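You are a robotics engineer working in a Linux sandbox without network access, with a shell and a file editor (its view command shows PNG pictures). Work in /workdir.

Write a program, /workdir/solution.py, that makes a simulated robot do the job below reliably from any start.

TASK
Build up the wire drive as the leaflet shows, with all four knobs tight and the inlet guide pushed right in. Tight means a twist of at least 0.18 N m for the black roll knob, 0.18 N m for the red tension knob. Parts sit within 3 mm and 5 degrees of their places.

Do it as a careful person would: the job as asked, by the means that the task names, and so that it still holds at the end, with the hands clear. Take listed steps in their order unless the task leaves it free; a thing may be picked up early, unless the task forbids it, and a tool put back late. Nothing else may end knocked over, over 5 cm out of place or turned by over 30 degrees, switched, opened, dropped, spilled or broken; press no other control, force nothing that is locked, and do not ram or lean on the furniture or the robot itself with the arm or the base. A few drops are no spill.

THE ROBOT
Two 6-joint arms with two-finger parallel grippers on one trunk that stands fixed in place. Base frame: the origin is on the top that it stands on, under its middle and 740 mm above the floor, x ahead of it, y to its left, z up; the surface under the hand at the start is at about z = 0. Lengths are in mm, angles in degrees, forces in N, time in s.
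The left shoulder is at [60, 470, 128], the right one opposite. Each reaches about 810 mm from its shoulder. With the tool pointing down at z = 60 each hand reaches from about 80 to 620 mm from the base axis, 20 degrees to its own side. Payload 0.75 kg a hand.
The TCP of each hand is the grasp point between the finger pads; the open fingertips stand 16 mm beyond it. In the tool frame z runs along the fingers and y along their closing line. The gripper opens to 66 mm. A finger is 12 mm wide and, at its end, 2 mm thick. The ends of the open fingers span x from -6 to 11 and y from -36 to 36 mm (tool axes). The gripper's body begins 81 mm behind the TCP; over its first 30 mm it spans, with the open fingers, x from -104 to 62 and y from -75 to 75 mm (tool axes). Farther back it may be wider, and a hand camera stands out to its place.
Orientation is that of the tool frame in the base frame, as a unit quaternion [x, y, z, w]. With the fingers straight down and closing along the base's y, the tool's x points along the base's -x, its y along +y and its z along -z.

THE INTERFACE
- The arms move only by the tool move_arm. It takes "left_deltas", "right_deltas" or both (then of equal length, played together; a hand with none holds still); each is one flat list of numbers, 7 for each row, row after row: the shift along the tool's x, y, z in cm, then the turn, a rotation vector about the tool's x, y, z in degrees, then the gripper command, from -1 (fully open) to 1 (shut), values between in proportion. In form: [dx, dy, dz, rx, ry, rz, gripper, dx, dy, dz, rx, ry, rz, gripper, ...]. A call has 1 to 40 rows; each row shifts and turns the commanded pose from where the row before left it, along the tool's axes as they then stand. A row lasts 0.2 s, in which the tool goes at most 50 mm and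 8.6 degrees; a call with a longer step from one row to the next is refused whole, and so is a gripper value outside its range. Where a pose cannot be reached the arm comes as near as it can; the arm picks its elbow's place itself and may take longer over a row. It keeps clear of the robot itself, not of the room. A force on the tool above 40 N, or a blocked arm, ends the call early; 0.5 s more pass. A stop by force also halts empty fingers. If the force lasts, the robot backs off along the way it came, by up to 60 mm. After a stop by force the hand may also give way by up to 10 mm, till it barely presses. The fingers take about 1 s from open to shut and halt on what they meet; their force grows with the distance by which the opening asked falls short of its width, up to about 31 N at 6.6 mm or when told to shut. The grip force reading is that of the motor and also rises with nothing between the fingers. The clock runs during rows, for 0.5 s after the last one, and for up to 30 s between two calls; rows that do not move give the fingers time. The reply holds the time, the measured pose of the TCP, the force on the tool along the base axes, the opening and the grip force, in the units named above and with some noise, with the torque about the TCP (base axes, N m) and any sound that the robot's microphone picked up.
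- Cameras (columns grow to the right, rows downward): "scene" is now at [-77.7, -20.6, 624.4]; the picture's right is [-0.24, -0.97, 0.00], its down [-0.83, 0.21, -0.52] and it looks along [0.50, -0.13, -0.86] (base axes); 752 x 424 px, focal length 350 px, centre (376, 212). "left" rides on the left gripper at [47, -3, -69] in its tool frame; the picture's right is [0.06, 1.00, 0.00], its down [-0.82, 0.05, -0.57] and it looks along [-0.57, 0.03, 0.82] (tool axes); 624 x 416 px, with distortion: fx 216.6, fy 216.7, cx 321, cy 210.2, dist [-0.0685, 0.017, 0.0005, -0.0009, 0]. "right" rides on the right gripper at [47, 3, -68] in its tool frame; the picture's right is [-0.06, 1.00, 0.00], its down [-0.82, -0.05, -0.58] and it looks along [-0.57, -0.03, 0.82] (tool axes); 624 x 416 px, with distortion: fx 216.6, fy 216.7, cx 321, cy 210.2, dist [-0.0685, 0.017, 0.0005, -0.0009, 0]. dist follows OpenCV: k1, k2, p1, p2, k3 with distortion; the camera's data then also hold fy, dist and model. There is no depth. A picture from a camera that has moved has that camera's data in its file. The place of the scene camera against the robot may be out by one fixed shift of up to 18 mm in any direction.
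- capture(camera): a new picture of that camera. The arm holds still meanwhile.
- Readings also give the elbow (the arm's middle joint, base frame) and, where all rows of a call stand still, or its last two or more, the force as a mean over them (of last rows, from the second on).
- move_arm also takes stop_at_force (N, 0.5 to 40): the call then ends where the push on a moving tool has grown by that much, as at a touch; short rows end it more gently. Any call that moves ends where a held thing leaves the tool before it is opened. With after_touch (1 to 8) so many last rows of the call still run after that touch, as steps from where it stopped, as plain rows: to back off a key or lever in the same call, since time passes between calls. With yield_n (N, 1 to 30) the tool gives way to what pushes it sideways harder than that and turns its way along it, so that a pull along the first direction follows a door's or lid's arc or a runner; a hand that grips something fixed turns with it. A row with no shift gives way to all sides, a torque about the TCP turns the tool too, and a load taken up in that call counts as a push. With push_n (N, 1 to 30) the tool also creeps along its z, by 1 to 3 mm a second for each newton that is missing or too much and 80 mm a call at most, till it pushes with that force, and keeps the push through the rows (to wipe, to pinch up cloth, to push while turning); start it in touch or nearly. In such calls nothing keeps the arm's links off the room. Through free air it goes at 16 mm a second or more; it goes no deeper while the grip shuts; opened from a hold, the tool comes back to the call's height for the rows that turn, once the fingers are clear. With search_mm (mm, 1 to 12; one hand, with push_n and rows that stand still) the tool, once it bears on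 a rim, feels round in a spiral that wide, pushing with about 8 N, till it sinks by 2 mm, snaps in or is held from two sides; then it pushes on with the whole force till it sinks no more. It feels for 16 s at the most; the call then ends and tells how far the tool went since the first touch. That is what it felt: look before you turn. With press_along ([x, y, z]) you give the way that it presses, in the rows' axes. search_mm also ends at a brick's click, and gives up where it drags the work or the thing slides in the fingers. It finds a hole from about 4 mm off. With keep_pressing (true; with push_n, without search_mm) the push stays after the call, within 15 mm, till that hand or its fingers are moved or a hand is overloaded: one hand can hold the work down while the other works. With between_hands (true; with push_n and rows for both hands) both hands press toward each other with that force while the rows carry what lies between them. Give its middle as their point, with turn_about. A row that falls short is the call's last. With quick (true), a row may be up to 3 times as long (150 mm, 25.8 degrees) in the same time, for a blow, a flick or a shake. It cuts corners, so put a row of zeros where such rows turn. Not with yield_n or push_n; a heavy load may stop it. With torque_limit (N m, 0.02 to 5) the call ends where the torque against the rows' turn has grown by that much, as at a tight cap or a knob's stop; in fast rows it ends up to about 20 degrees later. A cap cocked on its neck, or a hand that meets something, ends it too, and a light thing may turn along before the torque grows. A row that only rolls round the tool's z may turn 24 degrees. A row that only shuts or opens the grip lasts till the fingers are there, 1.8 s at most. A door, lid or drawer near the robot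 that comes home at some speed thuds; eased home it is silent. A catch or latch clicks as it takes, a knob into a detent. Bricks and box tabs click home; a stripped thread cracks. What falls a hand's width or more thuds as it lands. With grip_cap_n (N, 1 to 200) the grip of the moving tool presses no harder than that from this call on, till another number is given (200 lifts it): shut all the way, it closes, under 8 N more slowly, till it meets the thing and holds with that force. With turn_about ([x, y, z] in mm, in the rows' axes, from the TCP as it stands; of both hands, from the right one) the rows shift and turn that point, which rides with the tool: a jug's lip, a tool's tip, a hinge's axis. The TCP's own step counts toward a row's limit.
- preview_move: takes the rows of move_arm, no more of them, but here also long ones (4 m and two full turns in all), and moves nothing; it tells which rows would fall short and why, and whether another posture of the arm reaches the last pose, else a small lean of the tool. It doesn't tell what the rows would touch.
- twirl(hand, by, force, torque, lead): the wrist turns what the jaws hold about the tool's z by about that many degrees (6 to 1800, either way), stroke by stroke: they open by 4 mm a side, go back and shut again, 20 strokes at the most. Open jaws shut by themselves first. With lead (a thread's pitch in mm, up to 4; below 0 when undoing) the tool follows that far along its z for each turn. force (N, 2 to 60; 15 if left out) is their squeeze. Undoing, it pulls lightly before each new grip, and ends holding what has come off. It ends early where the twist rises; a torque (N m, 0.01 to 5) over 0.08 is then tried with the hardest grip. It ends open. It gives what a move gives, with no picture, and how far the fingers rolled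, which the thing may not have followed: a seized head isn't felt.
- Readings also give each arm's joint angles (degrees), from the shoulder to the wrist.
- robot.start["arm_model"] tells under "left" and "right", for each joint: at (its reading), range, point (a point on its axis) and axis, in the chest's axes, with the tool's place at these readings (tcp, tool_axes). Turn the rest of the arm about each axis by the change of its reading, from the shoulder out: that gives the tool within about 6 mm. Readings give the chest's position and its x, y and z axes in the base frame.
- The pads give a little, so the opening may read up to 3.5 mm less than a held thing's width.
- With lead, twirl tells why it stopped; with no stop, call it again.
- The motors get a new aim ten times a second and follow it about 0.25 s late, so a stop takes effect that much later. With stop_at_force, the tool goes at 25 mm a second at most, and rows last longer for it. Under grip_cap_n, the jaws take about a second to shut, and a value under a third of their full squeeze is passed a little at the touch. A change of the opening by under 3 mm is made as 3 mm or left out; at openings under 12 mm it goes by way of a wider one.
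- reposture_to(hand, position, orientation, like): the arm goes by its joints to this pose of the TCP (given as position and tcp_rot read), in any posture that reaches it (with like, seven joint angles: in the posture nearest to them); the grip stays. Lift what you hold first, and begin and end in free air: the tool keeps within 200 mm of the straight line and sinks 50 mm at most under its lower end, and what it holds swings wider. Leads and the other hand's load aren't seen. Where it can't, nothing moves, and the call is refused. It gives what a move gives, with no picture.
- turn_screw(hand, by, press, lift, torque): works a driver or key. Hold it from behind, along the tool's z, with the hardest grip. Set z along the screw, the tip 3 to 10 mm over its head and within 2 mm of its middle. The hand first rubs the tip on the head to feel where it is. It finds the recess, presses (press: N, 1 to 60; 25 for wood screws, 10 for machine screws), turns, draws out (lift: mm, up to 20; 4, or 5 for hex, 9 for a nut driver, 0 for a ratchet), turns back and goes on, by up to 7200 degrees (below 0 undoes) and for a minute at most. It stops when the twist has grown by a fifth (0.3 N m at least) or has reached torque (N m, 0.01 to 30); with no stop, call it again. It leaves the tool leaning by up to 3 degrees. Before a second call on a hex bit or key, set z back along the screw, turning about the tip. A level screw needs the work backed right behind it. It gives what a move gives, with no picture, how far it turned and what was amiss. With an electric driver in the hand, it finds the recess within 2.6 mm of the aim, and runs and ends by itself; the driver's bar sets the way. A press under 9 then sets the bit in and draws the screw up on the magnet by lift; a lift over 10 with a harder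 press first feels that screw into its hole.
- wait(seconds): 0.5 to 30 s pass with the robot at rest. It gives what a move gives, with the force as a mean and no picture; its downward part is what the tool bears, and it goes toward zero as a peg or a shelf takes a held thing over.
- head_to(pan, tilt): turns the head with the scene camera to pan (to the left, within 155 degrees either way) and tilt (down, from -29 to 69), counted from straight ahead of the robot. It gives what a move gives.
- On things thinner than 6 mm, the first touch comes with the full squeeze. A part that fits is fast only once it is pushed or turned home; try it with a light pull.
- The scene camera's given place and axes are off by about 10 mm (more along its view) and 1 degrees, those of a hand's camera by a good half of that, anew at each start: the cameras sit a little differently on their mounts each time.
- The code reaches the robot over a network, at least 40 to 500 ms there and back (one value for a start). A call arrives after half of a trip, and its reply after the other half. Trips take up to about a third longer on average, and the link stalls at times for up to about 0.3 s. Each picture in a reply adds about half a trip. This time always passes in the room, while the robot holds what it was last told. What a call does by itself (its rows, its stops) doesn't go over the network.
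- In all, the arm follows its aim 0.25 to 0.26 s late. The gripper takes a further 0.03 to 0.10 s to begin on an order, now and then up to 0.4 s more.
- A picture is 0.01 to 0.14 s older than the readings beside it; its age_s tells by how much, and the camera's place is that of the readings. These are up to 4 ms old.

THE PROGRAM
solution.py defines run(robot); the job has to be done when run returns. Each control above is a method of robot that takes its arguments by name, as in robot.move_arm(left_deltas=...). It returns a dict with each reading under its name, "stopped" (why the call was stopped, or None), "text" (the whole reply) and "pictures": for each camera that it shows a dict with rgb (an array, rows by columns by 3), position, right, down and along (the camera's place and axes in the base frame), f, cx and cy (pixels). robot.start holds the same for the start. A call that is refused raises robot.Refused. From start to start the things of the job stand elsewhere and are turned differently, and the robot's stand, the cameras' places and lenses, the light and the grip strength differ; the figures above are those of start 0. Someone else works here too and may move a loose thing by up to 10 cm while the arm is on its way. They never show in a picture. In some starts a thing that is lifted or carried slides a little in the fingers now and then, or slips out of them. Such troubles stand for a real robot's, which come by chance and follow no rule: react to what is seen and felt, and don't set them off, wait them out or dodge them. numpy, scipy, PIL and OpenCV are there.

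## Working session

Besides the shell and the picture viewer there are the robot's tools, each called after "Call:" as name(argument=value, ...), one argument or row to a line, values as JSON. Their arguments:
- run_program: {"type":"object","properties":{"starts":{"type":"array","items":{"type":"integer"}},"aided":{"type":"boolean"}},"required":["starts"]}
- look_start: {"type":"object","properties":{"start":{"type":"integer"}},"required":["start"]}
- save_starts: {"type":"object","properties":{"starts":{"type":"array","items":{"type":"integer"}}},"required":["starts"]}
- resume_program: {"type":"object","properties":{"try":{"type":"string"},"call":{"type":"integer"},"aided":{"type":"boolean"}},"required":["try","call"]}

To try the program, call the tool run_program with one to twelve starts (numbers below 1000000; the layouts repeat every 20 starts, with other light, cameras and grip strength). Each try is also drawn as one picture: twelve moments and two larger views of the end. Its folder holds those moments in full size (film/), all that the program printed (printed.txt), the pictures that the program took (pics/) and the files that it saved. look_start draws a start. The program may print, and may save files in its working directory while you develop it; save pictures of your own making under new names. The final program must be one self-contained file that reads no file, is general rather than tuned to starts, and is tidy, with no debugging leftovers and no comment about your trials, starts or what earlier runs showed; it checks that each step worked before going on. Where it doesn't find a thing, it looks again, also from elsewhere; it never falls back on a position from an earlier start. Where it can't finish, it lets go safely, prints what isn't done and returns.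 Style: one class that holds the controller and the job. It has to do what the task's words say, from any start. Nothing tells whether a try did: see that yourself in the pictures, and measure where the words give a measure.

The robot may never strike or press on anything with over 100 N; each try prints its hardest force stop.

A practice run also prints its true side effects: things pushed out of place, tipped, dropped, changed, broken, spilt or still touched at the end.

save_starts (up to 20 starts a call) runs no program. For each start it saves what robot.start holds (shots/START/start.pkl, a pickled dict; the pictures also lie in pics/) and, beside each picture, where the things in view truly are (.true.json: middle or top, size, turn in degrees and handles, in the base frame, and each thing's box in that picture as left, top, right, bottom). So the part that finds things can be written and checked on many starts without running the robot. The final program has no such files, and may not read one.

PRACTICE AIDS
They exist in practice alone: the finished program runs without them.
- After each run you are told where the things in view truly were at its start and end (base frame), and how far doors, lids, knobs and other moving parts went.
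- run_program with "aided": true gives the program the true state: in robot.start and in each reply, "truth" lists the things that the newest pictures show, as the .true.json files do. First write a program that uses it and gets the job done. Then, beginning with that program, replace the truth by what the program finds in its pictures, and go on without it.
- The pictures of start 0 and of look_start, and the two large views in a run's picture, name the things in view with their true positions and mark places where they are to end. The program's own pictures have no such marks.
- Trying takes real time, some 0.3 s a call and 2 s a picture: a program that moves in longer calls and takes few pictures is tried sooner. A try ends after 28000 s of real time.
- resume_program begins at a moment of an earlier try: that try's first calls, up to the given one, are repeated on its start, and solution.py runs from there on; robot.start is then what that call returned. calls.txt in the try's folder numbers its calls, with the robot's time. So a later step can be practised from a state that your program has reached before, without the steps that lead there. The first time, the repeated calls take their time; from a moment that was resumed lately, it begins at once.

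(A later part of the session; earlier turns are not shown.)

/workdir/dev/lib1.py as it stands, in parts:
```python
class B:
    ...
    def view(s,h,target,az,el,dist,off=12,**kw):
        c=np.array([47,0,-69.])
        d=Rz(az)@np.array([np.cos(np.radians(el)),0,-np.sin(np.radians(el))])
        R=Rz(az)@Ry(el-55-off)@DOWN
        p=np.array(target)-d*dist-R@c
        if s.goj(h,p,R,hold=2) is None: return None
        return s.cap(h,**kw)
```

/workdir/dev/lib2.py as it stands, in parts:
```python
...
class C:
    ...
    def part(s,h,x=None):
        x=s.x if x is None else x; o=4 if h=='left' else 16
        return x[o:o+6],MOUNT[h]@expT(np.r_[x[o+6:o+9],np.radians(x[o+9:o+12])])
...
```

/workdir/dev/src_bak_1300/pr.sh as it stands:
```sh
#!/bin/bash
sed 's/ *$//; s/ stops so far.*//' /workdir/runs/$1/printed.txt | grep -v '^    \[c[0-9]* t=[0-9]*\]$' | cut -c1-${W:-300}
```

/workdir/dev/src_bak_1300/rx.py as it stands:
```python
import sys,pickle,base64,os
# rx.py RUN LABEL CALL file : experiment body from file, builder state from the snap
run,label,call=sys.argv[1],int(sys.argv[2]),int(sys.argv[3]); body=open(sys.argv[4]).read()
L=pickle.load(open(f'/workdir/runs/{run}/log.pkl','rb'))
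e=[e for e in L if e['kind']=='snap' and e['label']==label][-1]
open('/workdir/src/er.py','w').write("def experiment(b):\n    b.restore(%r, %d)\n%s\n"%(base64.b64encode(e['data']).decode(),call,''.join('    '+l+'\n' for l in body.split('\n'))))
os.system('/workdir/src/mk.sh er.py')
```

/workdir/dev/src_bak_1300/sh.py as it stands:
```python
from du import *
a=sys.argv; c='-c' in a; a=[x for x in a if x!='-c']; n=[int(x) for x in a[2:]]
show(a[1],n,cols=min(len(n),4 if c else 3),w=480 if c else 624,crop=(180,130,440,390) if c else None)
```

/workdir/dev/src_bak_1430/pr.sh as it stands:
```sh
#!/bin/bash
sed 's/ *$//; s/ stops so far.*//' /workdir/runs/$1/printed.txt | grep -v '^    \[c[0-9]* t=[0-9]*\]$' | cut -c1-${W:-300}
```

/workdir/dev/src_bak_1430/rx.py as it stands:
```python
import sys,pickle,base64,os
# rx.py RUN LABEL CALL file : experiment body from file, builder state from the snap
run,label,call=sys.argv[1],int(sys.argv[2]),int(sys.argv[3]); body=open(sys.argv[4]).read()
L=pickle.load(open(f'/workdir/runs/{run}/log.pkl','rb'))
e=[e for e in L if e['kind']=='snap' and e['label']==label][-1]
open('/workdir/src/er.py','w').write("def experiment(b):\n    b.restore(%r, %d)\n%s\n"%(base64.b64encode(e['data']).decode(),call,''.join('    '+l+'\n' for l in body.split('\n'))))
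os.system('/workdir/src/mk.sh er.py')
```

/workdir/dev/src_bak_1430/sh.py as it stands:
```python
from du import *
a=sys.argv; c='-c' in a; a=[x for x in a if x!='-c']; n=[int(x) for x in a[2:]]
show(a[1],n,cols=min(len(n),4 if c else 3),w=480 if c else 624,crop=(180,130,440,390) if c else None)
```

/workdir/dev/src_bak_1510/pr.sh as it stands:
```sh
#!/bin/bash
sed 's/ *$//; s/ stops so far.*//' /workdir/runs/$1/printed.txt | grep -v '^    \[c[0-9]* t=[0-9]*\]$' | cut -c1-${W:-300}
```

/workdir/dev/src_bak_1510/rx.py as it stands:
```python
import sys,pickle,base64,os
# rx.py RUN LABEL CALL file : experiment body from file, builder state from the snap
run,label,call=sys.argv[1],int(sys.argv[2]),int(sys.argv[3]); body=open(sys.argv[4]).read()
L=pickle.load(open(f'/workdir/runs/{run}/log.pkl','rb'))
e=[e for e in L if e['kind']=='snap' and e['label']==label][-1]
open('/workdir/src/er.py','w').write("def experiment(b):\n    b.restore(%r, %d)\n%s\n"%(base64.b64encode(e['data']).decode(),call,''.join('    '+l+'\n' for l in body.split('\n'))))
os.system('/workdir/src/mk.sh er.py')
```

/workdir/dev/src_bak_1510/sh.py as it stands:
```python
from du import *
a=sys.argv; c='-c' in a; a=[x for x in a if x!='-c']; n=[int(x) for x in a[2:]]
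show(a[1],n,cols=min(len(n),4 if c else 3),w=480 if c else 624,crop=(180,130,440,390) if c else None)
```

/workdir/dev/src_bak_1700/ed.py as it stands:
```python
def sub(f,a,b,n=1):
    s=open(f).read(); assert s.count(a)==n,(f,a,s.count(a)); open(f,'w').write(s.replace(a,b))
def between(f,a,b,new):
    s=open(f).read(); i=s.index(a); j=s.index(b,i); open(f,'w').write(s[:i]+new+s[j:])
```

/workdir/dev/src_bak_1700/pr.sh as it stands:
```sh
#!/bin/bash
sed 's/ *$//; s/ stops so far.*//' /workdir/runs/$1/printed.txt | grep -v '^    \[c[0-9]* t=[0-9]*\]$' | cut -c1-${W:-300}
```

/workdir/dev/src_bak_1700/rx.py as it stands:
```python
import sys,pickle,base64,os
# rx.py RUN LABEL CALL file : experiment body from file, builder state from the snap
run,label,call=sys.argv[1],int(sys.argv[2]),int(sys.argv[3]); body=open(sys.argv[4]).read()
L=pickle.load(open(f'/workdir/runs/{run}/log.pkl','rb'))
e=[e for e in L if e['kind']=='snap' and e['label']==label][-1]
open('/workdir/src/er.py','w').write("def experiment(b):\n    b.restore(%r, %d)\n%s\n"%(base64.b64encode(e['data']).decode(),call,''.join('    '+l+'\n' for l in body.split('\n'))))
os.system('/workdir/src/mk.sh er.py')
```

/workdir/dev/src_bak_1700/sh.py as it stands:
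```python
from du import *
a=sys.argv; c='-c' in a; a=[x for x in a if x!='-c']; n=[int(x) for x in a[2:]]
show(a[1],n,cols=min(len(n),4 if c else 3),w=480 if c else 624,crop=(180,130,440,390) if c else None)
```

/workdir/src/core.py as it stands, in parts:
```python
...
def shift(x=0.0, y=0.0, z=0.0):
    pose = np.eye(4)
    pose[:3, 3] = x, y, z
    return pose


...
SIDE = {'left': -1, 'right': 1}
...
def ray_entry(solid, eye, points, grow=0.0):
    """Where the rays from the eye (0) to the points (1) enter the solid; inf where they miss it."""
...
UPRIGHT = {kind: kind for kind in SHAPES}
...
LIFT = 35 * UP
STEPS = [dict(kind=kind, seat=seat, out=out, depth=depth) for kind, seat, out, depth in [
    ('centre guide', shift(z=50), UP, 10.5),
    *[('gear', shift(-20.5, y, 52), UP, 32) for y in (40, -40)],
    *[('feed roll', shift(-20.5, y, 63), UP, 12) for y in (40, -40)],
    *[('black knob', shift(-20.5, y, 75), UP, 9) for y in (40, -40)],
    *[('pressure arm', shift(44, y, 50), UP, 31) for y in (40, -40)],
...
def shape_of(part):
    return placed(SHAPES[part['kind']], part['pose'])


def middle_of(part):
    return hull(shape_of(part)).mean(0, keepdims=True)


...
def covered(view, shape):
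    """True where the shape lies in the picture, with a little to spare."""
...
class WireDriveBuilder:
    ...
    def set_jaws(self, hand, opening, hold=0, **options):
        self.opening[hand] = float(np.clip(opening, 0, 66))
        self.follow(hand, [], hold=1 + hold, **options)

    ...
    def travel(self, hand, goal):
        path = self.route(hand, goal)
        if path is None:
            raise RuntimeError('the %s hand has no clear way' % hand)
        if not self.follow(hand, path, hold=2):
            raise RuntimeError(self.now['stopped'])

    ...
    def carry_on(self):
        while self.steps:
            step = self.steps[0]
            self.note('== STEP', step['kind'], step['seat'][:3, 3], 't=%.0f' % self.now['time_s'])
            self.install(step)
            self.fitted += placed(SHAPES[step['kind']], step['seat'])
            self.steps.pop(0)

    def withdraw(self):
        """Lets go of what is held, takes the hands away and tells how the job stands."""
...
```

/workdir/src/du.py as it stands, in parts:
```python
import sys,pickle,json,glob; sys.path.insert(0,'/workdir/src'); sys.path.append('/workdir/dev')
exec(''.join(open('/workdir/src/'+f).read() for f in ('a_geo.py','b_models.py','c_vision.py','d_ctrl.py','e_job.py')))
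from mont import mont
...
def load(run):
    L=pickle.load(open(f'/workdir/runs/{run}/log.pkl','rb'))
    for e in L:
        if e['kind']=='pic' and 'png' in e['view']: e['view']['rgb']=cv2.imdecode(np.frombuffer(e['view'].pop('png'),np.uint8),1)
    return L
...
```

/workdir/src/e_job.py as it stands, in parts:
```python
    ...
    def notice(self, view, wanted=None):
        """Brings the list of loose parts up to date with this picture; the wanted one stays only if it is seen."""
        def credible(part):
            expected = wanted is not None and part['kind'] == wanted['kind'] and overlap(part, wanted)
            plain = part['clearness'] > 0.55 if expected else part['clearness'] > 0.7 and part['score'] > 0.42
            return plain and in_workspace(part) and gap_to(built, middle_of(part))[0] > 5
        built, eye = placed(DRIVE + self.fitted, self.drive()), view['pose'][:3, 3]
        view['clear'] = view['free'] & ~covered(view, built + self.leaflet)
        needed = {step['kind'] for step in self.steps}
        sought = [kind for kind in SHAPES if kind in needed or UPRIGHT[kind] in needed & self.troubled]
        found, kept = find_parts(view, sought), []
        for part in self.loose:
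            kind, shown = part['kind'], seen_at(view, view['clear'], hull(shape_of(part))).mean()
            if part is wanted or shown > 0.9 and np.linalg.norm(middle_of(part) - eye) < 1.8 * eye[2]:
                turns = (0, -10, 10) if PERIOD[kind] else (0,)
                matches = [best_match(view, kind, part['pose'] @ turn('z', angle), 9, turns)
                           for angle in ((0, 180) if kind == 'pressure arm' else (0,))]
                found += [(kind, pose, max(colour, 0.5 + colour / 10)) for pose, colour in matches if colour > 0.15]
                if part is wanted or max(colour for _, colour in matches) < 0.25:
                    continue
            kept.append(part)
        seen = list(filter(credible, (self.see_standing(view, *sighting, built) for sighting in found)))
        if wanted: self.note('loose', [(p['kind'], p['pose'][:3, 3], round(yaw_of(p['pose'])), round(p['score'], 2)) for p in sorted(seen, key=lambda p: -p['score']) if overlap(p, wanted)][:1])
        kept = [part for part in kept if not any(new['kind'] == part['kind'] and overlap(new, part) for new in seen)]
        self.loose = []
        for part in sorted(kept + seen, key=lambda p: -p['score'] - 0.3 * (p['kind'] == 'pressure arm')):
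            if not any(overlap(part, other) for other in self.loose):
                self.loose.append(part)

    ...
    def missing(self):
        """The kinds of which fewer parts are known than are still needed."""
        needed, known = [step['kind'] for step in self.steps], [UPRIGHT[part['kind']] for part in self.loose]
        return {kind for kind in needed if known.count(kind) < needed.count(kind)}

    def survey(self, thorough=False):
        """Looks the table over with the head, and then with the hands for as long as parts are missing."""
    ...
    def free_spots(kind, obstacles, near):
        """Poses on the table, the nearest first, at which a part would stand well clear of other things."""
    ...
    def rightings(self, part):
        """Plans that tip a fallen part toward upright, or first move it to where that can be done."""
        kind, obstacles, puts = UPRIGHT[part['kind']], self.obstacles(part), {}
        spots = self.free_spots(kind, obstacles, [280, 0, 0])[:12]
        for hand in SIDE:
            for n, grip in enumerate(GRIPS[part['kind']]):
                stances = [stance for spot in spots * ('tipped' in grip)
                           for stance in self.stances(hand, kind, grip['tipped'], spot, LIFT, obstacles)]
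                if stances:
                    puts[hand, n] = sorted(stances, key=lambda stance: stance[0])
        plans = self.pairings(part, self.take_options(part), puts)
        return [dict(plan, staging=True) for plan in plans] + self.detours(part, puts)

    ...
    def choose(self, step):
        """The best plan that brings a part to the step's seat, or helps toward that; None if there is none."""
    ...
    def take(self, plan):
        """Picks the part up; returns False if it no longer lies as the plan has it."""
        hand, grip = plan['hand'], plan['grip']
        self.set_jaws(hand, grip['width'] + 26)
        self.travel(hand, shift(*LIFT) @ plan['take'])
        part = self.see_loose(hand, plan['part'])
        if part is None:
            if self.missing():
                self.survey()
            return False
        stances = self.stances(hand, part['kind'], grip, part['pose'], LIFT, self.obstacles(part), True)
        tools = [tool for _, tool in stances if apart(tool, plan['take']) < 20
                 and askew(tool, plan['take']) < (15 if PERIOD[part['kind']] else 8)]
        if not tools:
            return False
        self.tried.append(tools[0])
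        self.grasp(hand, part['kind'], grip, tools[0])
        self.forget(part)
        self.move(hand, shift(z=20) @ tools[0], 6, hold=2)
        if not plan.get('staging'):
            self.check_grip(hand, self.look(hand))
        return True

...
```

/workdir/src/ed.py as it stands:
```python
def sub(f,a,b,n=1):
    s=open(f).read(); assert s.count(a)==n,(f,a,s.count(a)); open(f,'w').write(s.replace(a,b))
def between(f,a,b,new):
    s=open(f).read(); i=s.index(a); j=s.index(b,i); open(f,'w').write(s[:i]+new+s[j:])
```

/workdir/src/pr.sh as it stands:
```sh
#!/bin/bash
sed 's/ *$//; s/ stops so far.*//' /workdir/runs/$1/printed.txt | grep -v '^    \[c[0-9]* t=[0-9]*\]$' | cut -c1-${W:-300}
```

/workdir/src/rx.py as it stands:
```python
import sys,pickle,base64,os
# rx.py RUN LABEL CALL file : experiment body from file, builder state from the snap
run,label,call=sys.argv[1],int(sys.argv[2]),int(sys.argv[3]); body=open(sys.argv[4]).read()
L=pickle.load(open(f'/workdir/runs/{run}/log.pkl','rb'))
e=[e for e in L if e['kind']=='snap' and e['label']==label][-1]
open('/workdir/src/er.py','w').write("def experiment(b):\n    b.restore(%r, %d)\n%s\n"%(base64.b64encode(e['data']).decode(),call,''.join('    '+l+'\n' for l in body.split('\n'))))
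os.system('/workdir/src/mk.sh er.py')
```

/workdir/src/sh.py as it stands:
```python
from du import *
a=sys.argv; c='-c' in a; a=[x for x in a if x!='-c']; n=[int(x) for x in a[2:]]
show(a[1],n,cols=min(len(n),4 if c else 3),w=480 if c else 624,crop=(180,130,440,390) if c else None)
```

```bash
cd /workdir/src; W=200 ./pr.sh 022_start146 | tail -70
```

```text
  #224 held red knob share 0.56 [-0.05 -0.09  0.28  0.11  0.01  0.01] w 25.2
  #225 held red knob share 0.60 [-0.1   0.08 -0.04  0.03 -0.05 -0.01] w 25.2
  #225 lined [-0.07  1.64 11.15  0.45  0.01 -0.51] 1.6
  #225 lined [-0.21  0.62 10.43  0.01  0.14 -0.25] 0.6
    [c1188 t=2522] the right: [6.9, -9.1, 0.1]
  #226 held red knob share 0.53 [-0.17 -0.08  0.16  0.13 -0.11  0.  ] w 25.2
  #226 pressed [-1.22 11.48  8.09 -0.52  0.74 -0.61] [3.7, 4.8, 9.9]
  #226 pulled 6.5 [-0.3, -0.4, -2.8]
  #227 held red knob share 0.58 [ 0.01  0.02  0.07  0.02 -0.06 -0.01] w 25.2
  #228 held red knob share 0.62 [-0.17 -0.06  0.22  0.17 -0.03  0.01] w 25.2
  #228 lined [-0.57  0.96 10.66  0.13  0.18  0.51] 1.1
  #228 lined [-0.75  0.26 11.07  0.1   0.07  0.15] 0.8
    [c1206 t=2577] the right: [4.7, -9.8, 0.2]
  #229 held red knob share 0.53 [-0.06  0.03 -0.04  0.07 -0.09 -0.01] w 25.2
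  #229 pressed [ 0.4   9.85  7.72 -0.57  0.87 -0.81] [5.3, 4.1, 9.9]
  #229 pulled 6.7 [-0.7, -0.2, -3.0]
  #230 held red knob share 0.61 [-0.67  0.45  1.17  0.05  0.03 -0.05] w 25.2
  #231 held red knob share 0.58 [-0.52  0.11  0.37  0.11  0.12 -0.01] w 25.2
  #231 lined [ 0.33 -1.39 10.64 -0.17 -0.07  0.1 ] 1.4
  #231 lined [-0.58  2.48 11.04  0.36  0.13  0.1 ] 2.5
  #231 lined [ 0.61 -1.33 10.73 -0.43 -0.12  0.11] 1.5
  #231 lined [ 0.04  1.8   9.64  0.36  0.14 -0.12] 1.8
  #231 lined [ 0.09 -0.51 10.45 -0.13 -0.32 -0.01] 0.5
    [c1233 t=2646] the right: [4.8, -8.4, 0.2]
  #232 held red knob share 0.60 [-0.13 -0.02  0.11  0.15  0.1   0.02] w 25.2
  #232 pressed [ 0.59  8.46  6.11 -1.24  0.62  1.08] [3.4, 9.2, 9.3]
  #232 pulled 6.7 [-0.3, -1.2, -2.7]
red knob: the part does not go onto its seat
  #232 SETBACK
  #233 held red knob share 0.60 [ 0.69 -0.01  0.43  0.06  0.11  0.01] w 25.2
  #233 set down [ 299.77 -197.84   -0.73   -1.08   -0.39   45.06] [1.3, 0.5, 2.2]
  #234 loose [('red knob', array([ 299.29, -199.03,    0.15]), 45, 0.43)]
Traceback (most recent call last):
  File "solution.py", line 1708, in run
    try: experiment(b)
         ~~~~~~~~~~^^^
  File "solution.py", line 1712, in experiment
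    def experiment(b): b.build()
                       ~~~~~~~^^
  File "solution.py", line 1625, in build
    self.carry_on()
    ~~~~~~~~~~~~~^^
  File "solution.py", line 1634, in carry_on
    self.install(step)
    ~~~~~~~~~~~~^^^^^^
  File "solution.py", line 1700, in install
    s.snap(12 - len(s.steps)); return super().install(step)
                                      ~~~~~~~~~~~~~~~^^^^^^
  File "solution.py", line 1612, in install
    plan = self.fetch(step)
  File "solution.py", line 1574, in fetch
    plan = self.choose(step)
  File "solution.py", line 1297, in choose
    return (self.first_allowed([plan for plan in direct if plan['cost'] < 5])
            ~~~~~~~~~~~~~~~~~~^^^^^^^^^^^^^^^^^^^^^^^^^^^^^^^^^^^^^^^^^^^^^^^
  File "solution.py", line 1288, in first_allowed
    plan['put'] = None if plan['take'] is None else self.allowed(plan['hand'], plan['puts'])
                                                    ~~~~~~~~~~~~^^^^^^^^^^^^^^^^^^^^^^^^^^^^
  File "solution.py", line 1281, in allowed
    if self.robot_allows(hand, path + self.path(hand, tool, 60, path[-1])):
       ~~~~~~~~~~~~~~~~~^^^^^^^^^^^^^^^^^^^^^^^^^^^^^^^^^^^^^^^^^^^^^^^^^^
  File "solution.py", line 842, in robot_allows
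    return 'every row is in reach' in self.robot.preview_move(**{hand + '_deltas': sum(rows, [])})
                                      ~~~~~~~~~~~~~~~~~~~~~~~^^^^^^^^^^^^^^^^^^^^^^^^^^^^^^^^^^^^^
  File "solution.py", line 1662, in call
    if s.made > 1250: raise KeyError('budget')
                      ^^^^^^^^^^^^^^^^^^^^^^^^
KeyError: 'budget'

END
```

```bash
cd /workdir/src; W=200 ./pr.sh 022_start146 | grep -n -E "STEP|SETBACK|: the|plan|loose|survey" | tail -50 | cut -c1-220
```

```text
289:  #141 survey left 220 60 {'red knob'} 1
290:  #142 survey left 130 200 {'red knob'} 1
291:  #143 survey right 400 330 {'red knob'} 1
292:  #144 survey right 430 120 {'red knob'} 1
293:  #145 survey right 220 60 {'red knob'} 1
294:  #146 survey right 130 200 {'red knob'} 1
295:  #146 no plan
296:  #147 survey {'red knob'} [('inlet g', 96.0, 217.0, 0.77)]
297:  #148 survey left 400 330 {'red knob'} 1
298:  #149 survey left 430 120 {'red knob'} 1
299:  #150 survey left 220 60 {'red knob'} 1
300:  #151 survey left 130 200 {'red knob'} 1
301:  #152 survey right 400 330 set() 2
302:  #152 plan right red knob cost 9.2 STAGE tilt 15 [ 322.51 -141.67   24.44] [ 360.   -132.45   24.35]
303:  #153 loose [('red knob', array([ 316.13, -139.85,   -0.06]), 0, 0.36)]
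307:  #154 SETBACK
310:  #156 loose [('red knob', array([ 358.89, -130.07,    0.3 ]), 90, 0.37)]
311:  #156 plan right red knob cost 2.3 fit tilt 0 [ 358.89 -130.07   25.8 ] [ 281.76 -113.     97.42]
312:  #157 loose [('red knob', array([ 357.59, -131.99,    0.36]), 90, 0.35)]
337:red knob: the part sits badly in the fingers
338:  #168 SETBACK
341:  #170 loose [('red knob', array([ 362.03, -139.68,    0.12]), 0, 0.41)]
342:  #170 plan right red knob cost 1.9 fit tilt 0 [ 362.03 -139.68   25.62] [ 281.7  -113.     97.44]
343:  #171 loose [('red knob', array([ 362.15, -139.91,    0.14]), 0, 0.39)]
370:red knob: the part sits badly in the fingers
371:  #182 SETBACK
374:  #184 loose [('red knob', array([ 361.11, -138.95,    0.26]), 30, 0.45)]
375:  #184 plan right red knob cost 1.5 fit tilt 0 [ 361.11 -138.95   25.76] [ 281.68 -112.99   97.48]
376:  #185 loose [('red knob', array([ 361.41, -139.1 ,    0.42]), 30, 0.41)]
389:red knob: the part sits badly in the fingers
390:  #190 SETBACK
393:  #192 loose [('red knob', array([ 360.49, -141.46,    0.16]), 135, 0.31)]
394:  #192 plan right red knob cost 2.9 fit tilt 0 [ 360.49 -141.46   25.66] [ 281.68 -112.99   97.48]
395:  #193 loose [('red knob', array([ 360.89, -140.17,    0.08]), 135, 0.32)]
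399:  #194 SETBACK
402:  #196 loose [('red knob', array([ 360.26, -142.21,   -0.21]), -75, 0.41)]
403:  #196 plan right red knob cost 1.9 fit tilt 0 [ 360.26 -142.21   25.29] [ 281.68 -112.99   97.48]
404:  #197 loose [('red knob', array([ 360.7 , -141.74,   -0.01]), -75, 0.41)]
443:red knob: the part does not go onto its seat
444:  #213 SETBACK
447:  #215 loose [('red knob', array([ 299.77, -200.27,    0.03]), 0, 0.41)]
448:  #215 plan right red knob cost 1.9 fit tilt 0 [ 299.77 -200.27   25.53] [ 281.66 -113.02   97.5 ]
449:  #216 loose [('red knob', array([ 299.78, -200.39,    0.2 ]), 0, 0.38)]
492:red knob: the part does not go onto its seat
493:  #232 SETBACK
496:  #234 loose [('red knob', array([ 299.29, -199.03,    0.15]), 45, 0.43)]
514:    plan = self.fetch(step)
516:    plan = self.choose(step)
518:    return (self.first_allowed([plan for plan in direct if plan['cost'] < 5])
521:    plan['put'] = None if plan['take'] is None else self.allowed(plan['hand'], plan['puts'])
```

```bash
cd /workdir/src; cat > /tmp/p.py <<'E'
from ed import *
sub('e_job.py','''        needed, known = [step['kind'] for step in self.steps], [UPRIGHT[part['kind']] for part in self.loose]
''','''        needed = [step['kind'] for step in self.steps]
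        known = [UPRIGHT[part['kind']] for part in self.loose if part['kind'] in needed or part['score'] > 0.5]
''')
sub('e_job.py','''        if part is None:
            if self.missing():
                self.survey()
            return False
''','''        if part is None:
            return False
''')
sub('e_job.py','''        if self.missing():
            self.survey()
        for _ in range(14):
            plan = self.choose(step)
''','''        for _ in range(18):
            if self.missing():
                self.survey()
            plan = self.choose(step)
''')
sub('e_job.py','''        spots = self.free_spots(kind, obstacles, [280, 0, 0])[:12]
''','''        spots = [spot for spot in self.free_spots(kind, obstacles, [280, 0, 0]) if spot[0, 3] > 190][:12]
''')
E
python /tmp/p.py; W=200 ./pr.sh 022_start146 | sed -n 245,290p | cut -c1-220; python - <<'E'
import pickle
L=pickle.load(open('/workdir/runs/022_start146/log.pkl','rb'))
n=0
for e in L:
    if 'n' in e: n=e['n']
    if e['kind']=='snap': print('snap',e['label'],e['call'])
    if e['kind']=='pic' and 125<=e['no']<=140: print(e['no'],n,e['h'])
E
```

```text
  #116 seated 1.3 share 0.77
  #116 at grasp [-0.07 -0.27  1.82  0.13  0.01 -0.06]
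    [c606 t=1202] row 18 (right hand): the torque grew by the amount asked
  #116 stroke roll 56 [-2.2, -4.2, -0.5] 25.2 32.9 drift 0.6
  #116   twist 0.15 roll 58 drift 0.0
  #116   twist 0.19 roll 62 drift 0.0
  #116   twist 0.19 roll 66 drift 0.0
  #116   twist 0.30 roll 70 drift 0.2
  #116   twist 0.33 roll 73 drift 0.1
  #116 == STEP red knob [ 44. -63.  72.] t=1215
  #116 plan right red knob cost 10.1 STAGE tilt 24 [  75.85 -141.41   26.52] [ 359.07 -143.48   26.49]
  #117 loose [('red knob', array([  73.83, -139.74,   -0.12]), 0, 0.55)]
  #117 at grasp [-0.16  0.01  0.77 -0.07 -0.03 -0.16]
  #118 held red knob share 0.75 [ 0.02 -0.04  0.22  0.07  0.21 -0.04] w 25.2
  #119 held red knob share 0.77 [ 1.16 -0.09  0.65 -0.27 -0.09  0.33] w 25.2
  #119 set down [ 360.26 -139.85    1.72   -0.13   -0.21   74.33] [-0.1, -1.9, 7.4]
  #120 loose [('red knob', array([ 360.54, -137.94,    0.53]), 74, 0.67)]
  #120 plan right red knob cost 0.0 fit tilt 0 [ 360.54 -137.94   26.03] [ 281.78 -113.05   97.4 ]
  #121 loose [('red knob', array([ 360.08, -138.59,    0.77]), 74, 0.82)]
  #121 at grasp [ 0.12 -0.33  0.6   0.13  0.03 -0.39]
  #122 held red knob share 0.76 [ 0.24  0.07 -0.52 -0.03 -0.13 -0.01] w 25.2
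  #123 held red knob share 0.70 [ 4.54  0.32 -0.23  0.09 -6.98 -0.05] w 25.2
red knob: the part sits badly in the fingers
  #123 SETBACK
    [c661 t=1306] row 22 (right hand): the held thing left the tool
red knob: stopped in row 22 (right hand): the held thing left the tool; the commanded pose is now the measured one
  #123 SETBACK
  #124 survey {'red knob'} [('inlet g', 96.0, 217.0, 0.79)]
  #125 survey left 400 330 {'red knob'} 1
  #126 survey left 430 120 {'red knob'} 1
  #127 survey left 220 60 {'red knob'} 1
  #128 survey left 130 200 {'red knob'} 1
  #129 survey right 400 330 {'red knob'} 1
  #130 survey right 430 120 {'red knob'} 1
  #131 survey right 220 60 {'red knob'} 1
  #132 survey right 130 200 {'red knob'} 1
  #133 seated 7.2 share 0.13
  #134 seated 6.2 share 0.16
  #135 seated 2.9 share 0.13
  #136 seated -0.4 share 0.15
  #137 seated -0.5 share 0.17
  #138 survey {'red knob'} [('inlet g', 96.0, 217.0, 0.77)]
  #139 survey left 400 330 {'red knob'} 1
  #140 survey left 430 120 {'red knob'} 1
  #141 survey left 220 60 {'red knob'} 1
  #142 survey left 130 200 {'red knob'} 1
snap 0 75
snap 1 135
snap 2 183
snap 3 235
snap 4 276
snap 5 313
snap 6 393
snap 7 465
snap 8 511
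snap 9 546
snap 10 614
125 669 left
126 672 left
127 675 left
128 678 left
129 683 right
130 686 right
131 689 right
132 692 right
133 699 right
134 703 right
135 708 right
136 711 right
137 714 right
138 717 scene
139 720 left
140 723 leftTraceback (most recent call last):
  File "/tmp/p.py", line 1, in <module>
    from ed import *
ModuleNotFoundError: No module named 'ed'
```

```bash
cd /workdir/src; python - < /tmp/p.py; cat > /tmp/body.txt <<'E'
b.steps=STEPS[10:]; b.troubled={'red knob'}; b.loose=[p for p in b.loose if p['kind']!='red knob']; b.held=dict.fromkeys(SIDE); b.opening['right']=40.
b.carry_on(); b.withdraw()
E
python rx.py 022_start146 10 661 /tmp/body.txt; grep -n "" /workdir/runs/022_start146/calls.txt | sed -n 1,5p;  grep -n "left the tool" /workdir/runs/022_start146/calls.txt | head
```

```text
1:1 5.3 s move_arm
2:2 8.2 s move_arm
3:3 9.6 s head_to
4:4 9.8 s capture
5:5 12.6 s move_arm
```

Call:
resume_program(
  try="022_start146",
  call=661,
)

```text
start 146: the program ran to its end; ended at 2488 s after 539 calls; force stops 0; side effects: none; picture: runs/027_start146/film.png
truly, at the start (base frame, mm): centre guide middle [85.0, 68.0, 17.0], turned 70.0 degrees; inlet guide middle [98.0, 214.0, 8.0], turned 60.0 degrees; drive gear middle [231.0, 155.0, 12.0], turned -24.0 degrees; blue feed roll middle [364.0, -186.0, 7.0], turned 9.0 degrees; pressure arm middle [212.0, -401.0, 14.0], turned -112.0 degrees; drive gear middle [21.0, 114.0, 12.0], turned -134.0 degrees; blue feed roll middle [334.0, 59.0, 7.0], turned 36.0 degrees; pressure arm middle [438.0, -444.0, 14.0], turned 76.0 degrees; black roll knob middle [245.0, -210.0, 10.0], turned 171.0 degrees; red tension knob middle [75.0, -139.0, 14.0], turned -48.0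 degrees; black roll knob middle [276.0, -271.0, 10.0], turned -167.0 degrees; red tension knob middle [151.0, -199.0, 14.0], turned -81.0 degrees; wire drive leaflet middle [536.0, -43.0, 133.0], turned -91.0 degrees
truly, at the end (base frame, mm): centre guide middle [240.0, -50.0, 67.0], turned -90.0 degrees; inlet guide middle [98.0, 214.0, 8.0], turned 60.0 degrees; drive gear middle [219.0, -10.0, 64.0], turned -109.0 degrees; blue feed roll middle [219.0, -9.0, 69.0], turned 59.0 degrees; pressure arm middle [269.0, -90.0, 64.0], turned -90.0 degrees; drive gear middle [220.0, -90.0, 64.0], turned -71.0 degrees; blue feed roll middle [220.0, -90.0, 69.0], turned 83.0 degrees; pressure arm middle [269.0, -10.0, 64.0], turned -90.0 degrees; black roll knob middle [219.0, -10.0, 85.0], turned -70.0 degrees; red tension knob middle [318.0, -140.0, 14.0], turned 9.0 degrees; black roll knob middle [219.0, -90.0, 85.0], turned 39.0 degrees; red tension knob middle [284.0, 13.0, 86.0], turned 124.0 degrees; wire drive leaflet middle [536.0, -43.0, 133.0], turned -91.0 degrees
```

```bash
cd /workdir/src; W=220 ./pr.sh 027_start146 | awk 'NR<60 || /plan|SETB|: |Stopp|Not/' | head -120
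```

```text
  #116 == STEP red knob [ 44. -63.  72.] t=1306
  #117 survey {'red knob'} [('inlet g', 96.0, 217.0, 0.76)]
  #118 survey left 400 330 {'red knob'} 1
  #119 survey left 430 120 {'red knob'} 1
  #120 survey left 220 60 {'red knob'} 1
  #121 survey left 130 200 {'red knob'} 1
  #122 survey right 400 330 set() 2
  #122 plan right red knob leaning by 180 cost 2.4 STAGE tilt 45 [ 321.43 -139.27   24.  ] [ 360.   -149.08   21.33]
  #123 loose []
  #124 survey {'red knob'} [('inlet g', 96.0, 217.0, 0.75)]
  #125 survey left 400 330 {'red knob'} 1
  #126 survey left 430 120 {'red knob'} 1
  #127 survey left 220 60 {'red knob'} 1
  #128 survey left 130 200 {'red knob'} 1
  #129 survey right 400 330 set() 2
  #129 plan right red knob leaning by 180 cost 2.5 STAGE tilt 45 [ 321.18 -138.75   23.94] [ 360.   -149.08   21.33]
  #130 loose []
  #131 survey {'red knob'} [('inlet g', 96.0, 217.0, 0.76)]
  #132 survey left 400 330 {'red knob'} 1
  #133 survey left 430 120 {'red knob'} 1
  #134 survey left 220 60 {'red knob'} 1
  #135 survey left 130 200 {'red knob'} 1
  #136 survey right 400 330 set() 2
  #136 plan right red knob leaning by 180 cost 2.3 STAGE tilt 45 [ 321.09 -139.6    23.99] [ 360.   -149.08   21.33]
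  #137 loose []
  #138 survey {'red knob'} [('inlet g', 96.0, 217.0, 0.76)]
  #139 survey left 400 330 {'red knob'} 1
  #140 survey left 430 120 {'red knob'} 1
  #141 survey left 220 60 {'red knob'} 1
  #142 survey left 130 200 {'red knob'} 1
  #143 survey right 400 330 set() 2
  #143 plan right red knob leaning by 180 cost 2.3 STAGE tilt 45 [ 321.13 -139.5    23.95] [ 360.   -149.08   21.33]
  #144 loose []
  #145 survey {'red knob'} [('inlet g', 96.0, 217.0, 0.77)]
  #146 survey left 400 330 {'red knob'} 1
  #147 survey left 430 120 {'red knob'} 1
  #148 survey left 220 60 {'red knob'} 1
  #149 survey left 130 200 {'red knob'} 1
  #150 survey right 400 330 set() 2
  #150 plan right red knob leaning by 180 cost 2.8 STAGE tilt 45 [ 321.4  -138.79   24.  ] [ 360.   -149.08   21.33]
  #151 loose []
  #152 survey {'red knob'} [('inlet g', 96.0, 217.0, 0.78)]
  #153 survey left 400 330 {'red knob'} 1
  #154 survey left 430 120 {'red knob'} 1
  #155 survey left 220 60 {'red knob'} 1
  #156 survey left 130 200 {'red knob'} 1
  #157 survey right 400 330 set() 2
  #157 plan right red knob leaning by 180 cost 2.5 STAGE tilt 45 [ 321.36 -139.33   23.96] [ 360.   -149.08   21.33]
  #158 loose []
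  #159 survey {'red knob'} [('inlet g', 96.0, 217.0, 0.75)]
  #160 survey left 400 330 {'red knob'} 1
  #161 survey left 430 120 {'red knob'} 1
  #162 survey left 220 60 {'red knob'} 1
  #163 survey left 130 200 {'red knob'} 1
  #164 survey right 400 330 set() 2
  #164 plan right red knob leaning by 180 cost 2.1 STAGE tilt 45 [ 321.45 -139.29   23.95] [ 360.   -149.08   21.33]
  #165 loose []
  #166 survey {'red knob'} [('inlet g', 96.0, 217.0, 0.78)]
  #167 survey left 400 330 {'red knob'} 1
  #171 plan right red knob leaning by 180 cost 2.0 STAGE tilt 45 [ 321.01 -139.36   23.94] [ 360.   -149.08   21.33]
  #178 plan right red knob leaning by 180 cost 2.3 STAGE tilt 45 [ 320.73 -139.34   23.97] [ 360.   -149.08   21.33]
  #185 plan right red knob leaning by 180 cost 2.2 STAGE tilt 45 [ 321.3  -139.11   23.97] [ 360.   -149.08   21.33]
  #192 plan right red knob leaning by 180 cost 2.5 STAGE tilt 45 [ 321.74 -139.06   23.95] [ 360.   -149.08   21.33]
  #199 plan right red knob leaning by 180 cost 2.5 STAGE tilt 45 [ 321.5  -139.42   23.97] [ 360.   -149.08   21.33]
  #206 plan right red knob leaning by 180 cost 2.0 STAGE tilt 45 [ 321.51 -139.63   24.01] [ 360.   -149.08   21.33]
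  #213 plan right red knob leaning by 180 cost 2.1 STAGE tilt 45 [ 321.03 -139.09   23.95] [ 360.   -149.08   21.33]
  #220 plan right red knob leaning by 180 cost 2.6 STAGE tilt 45 [ 320.96 -139.18   24.01] [ 360.   -149.08   21.33]
  #227 plan right red knob leaning by 180 cost 2.5 STAGE tilt 45 [ 321.35 -138.67   24.  ] [ 360.   -149.08   21.33]
  #234 plan right red knob leaning by 180 cost 2.5 STAGE tilt 45 [ 321.43 -139.04   23.99] [ 360.   -149.08   21.33]
  #241 plan right red knob leaning by 180 cost 2.3 STAGE tilt 45 [ 321.42 -138.88   23.94] [ 360.   -149.08   21.33]
    try: experiment(b)
RuntimeError: the red knob could not be fitted
```

```bash
cd /workdir/src; python sh.py 027_start146 117 122 123 130
```

```text
(no output)
```

View /workdir/v/a.png

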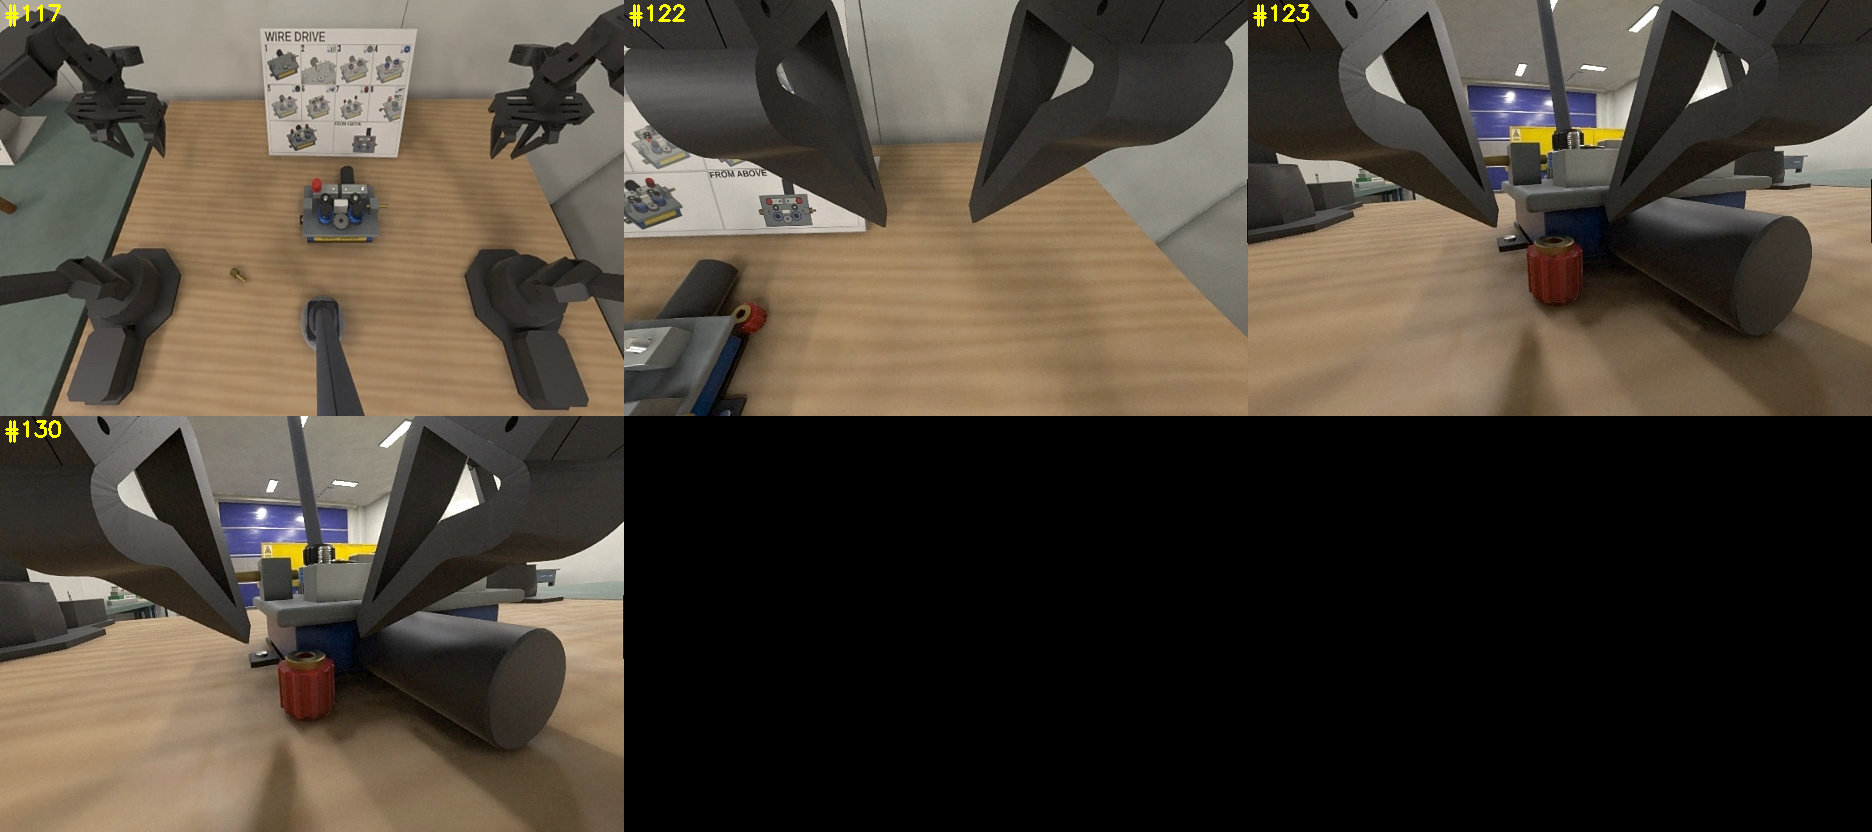

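```bash
cd /workdir/src; python - <<'E'
from ed import *
sub('e_job.py','''        needed = {step['kind'] for step in self.steps}
        sought''','''        if wanted is not None and all(ray_entry(solid, eye, middle_of(wanted)) > 1 for solid in built):
            view['clear'] |= view['free'] & covered(view, shape_of(wanted))
        needed = {step['kind'] for step in self.steps}
        sought''')
sub('e_job.py','''        self.tried.append(tools[0])
''','')
sub('e_job.py','''        self.set_jaws(hand, grip['width'] + 26)
        self.travel(hand, shift(*LIFT) @ plan['take'])
''','''        self.tried.append(plan['take'])
        self.set_jaws(hand, grip['width'] + 26)
        self.travel(hand, shift(*LIFT) @ plan['take'])
''')
E
python rx.py 022_start146 10 661 /tmp/body.txt
```

```text
(no output)
```

Call:
resume_program(
  try="022_start146",
  call=661,
)

```text
start 146: the program ran to its end; ended at 1691 s after 205 calls; force stops 0; side effects: none; picture: runs/028_start146/film.png
truly, at the start (base frame, mm): centre guide middle [85.0, 68.0, 17.0], turned 70.0 degrees; inlet guide middle [98.0, 214.0, 8.0], turned 60.0 degrees; drive gear middle [231.0, 155.0, 12.0], turned -24.0 degrees; blue feed roll middle [364.0, -186.0, 7.0], turned 9.0 degrees; pressure arm middle [212.0, -401.0, 14.0], turned -112.0 degrees; drive gear middle [21.0, 114.0, 12.0], turned -134.0 degrees; blue feed roll middle [334.0, 59.0, 7.0], turned 36.0 degrees; pressure arm middle [438.0, -444.0, 14.0], turned 76.0 degrees; black roll knob middle [245.0, -210.0, 10.0], turned 171.0 degrees; red tension knob middle [75.0, -139.0, 14.0], turned -48.0 degrees; black roll knob middle [276.0, -271.0, 10.0], turned -167.0 degrees; red tension knob middle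 [151.0, -199.0, 14.0], turned -81.0 degrees; wire drive leaflet middle [536.0, -43.0, 133.0], turned -91.0 degrees
truly, at the end (base frame, mm): centre guide middle [240.0, -50.0, 67.0], turned -90.0 degrees; inlet guide middle [98.0, 214.0, 8.0], turned 60.0 degrees; drive gear middle [219.0, -10.0, 64.0], turned -109.0 degrees; blue feed roll middle [219.0, -9.0, 69.0], turned 59.0 degrees; pressure arm middle [269.0, -90.0, 64.0], turned -90.0 degrees; drive gear middle [220.0, -90.0, 64.0], turned -71.0 degrees; blue feed roll middle [220.0, -90.0, 69.0], turned 83.0 degrees; pressure arm middle [269.0, -10.0, 64.0], turned -90.0 degrees; black roll knob middle [219.0, -10.0, 85.0], turned -70.0 degrees; red tension knob middle [316.0, -137.0, 17.0], turned 14.0 degrees; black roll knob middle [219.0, -90.0, 85.0], turned 39.0 degrees; red tension knob middle [284.0, 13.0, 86.0], turned 124.0 degrees
```

```bash
cd /workdir/src; W=220 ./pr.sh 028_start146 | grep -v "survey left" | head -90
```

```text
  #116 == STEP red knob [ 44. -63.  72.] t=1307
  #117 survey {'red knob'} [('inlet g', 96.0, 217.0, 0.75)]
  #122 survey right 400 330 {'red knob'} 1
  #123 survey right 430 120 {'red knob'} 1
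  #124 survey right 220 60 {'red knob'} 1
  #125 survey right 130 200 {'red knob'} 1
  #125 no plan
  #126 survey {'red knob'} [('inlet g', 96.0, 217.0, 0.75)]
  #131 survey right 400 330 {'red knob'} 1
  #132 survey right 430 120 {'red knob'} 1
  #133 survey right 220 60 {'red knob'} 1
  #134 survey right 130 200 {'red knob'} 1
  #135 survey {'red knob'} [('inlet g', 96.0, 217.0, 0.75)]
  #140 survey right 400 330 {'red knob'} 1
  #141 survey right 430 120 {'red knob'} 1
  #142 survey right 220 60 {'red knob'} 1
  #143 survey right 130 200 {'red knob'} 1
  #143 no plan
  #144 survey {'red knob'} [('inlet g', 96.0, 217.0, 0.76)]
  #149 survey right 400 330 {'red knob'} 1
  #150 survey right 430 120 {'red knob'} 1
  #151 survey right 220 60 {'red knob'} 1
  #152 survey right 130 200 {'red knob'} 1
  #153 survey {'red knob'} [('inlet g', 96.0, 217.0, 0.74)]
  #158 survey right 400 330 {'red knob'} 1
  #159 survey right 430 120 {'red knob'} 1
  #160 survey right 220 60 {'red knob'} 1
  #161 survey right 130 200 {'red knob'} 1
  #161 no plan
  #162 survey {'red knob'} [('inlet g', 96.0, 217.0, 0.75)]
  #167 survey right 400 330 {'red knob'} 1
  #168 survey right 430 120 {'red knob'} 1
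  #169 survey right 220 60 {'red knob'} 1
  #170 survey right 130 200 {'red knob'} 1
  #171 survey {'red knob'} [('inlet g', 96.0, 217.0, 0.76)]
  #176 survey right 400 330 {'red knob'} 1
  #177 survey right 430 120 {'red knob'} 1
  #178 survey right 220 60 {'red knob'} 1
  #179 survey right 130 200 {'red knob'} 1
  #179 no plan
Traceback (most recent call last):
  File "solution.py", line 1783, in run
    try: experiment(b)
         ~~~~~~~~~~^^^
  File "solution.py", line 1790, in experiment
    b.carry_on(); b.withdraw()
    ~~~~~~~~~~^^
  File "solution.py", line 1709, in carry_on
    self.install(step)
    ~~~~~~~~~~~~^^^^^^
  File "solution.py", line 1775, in install
    s.snap(12 - len(s.steps)); return super().install(step)
                                      ~~~~~~~~~~~~~~~^^^^^^
  File "solution.py", line 1695, in install
    raise RuntimeError('the %s could not be fitted' % step['kind'])
RuntimeError: the red knob could not be fitted

END
```

```bash
cd /workdir/src; python sh.py 028_start146 122 123 124 125 119 120
```

```text
(no output)
```

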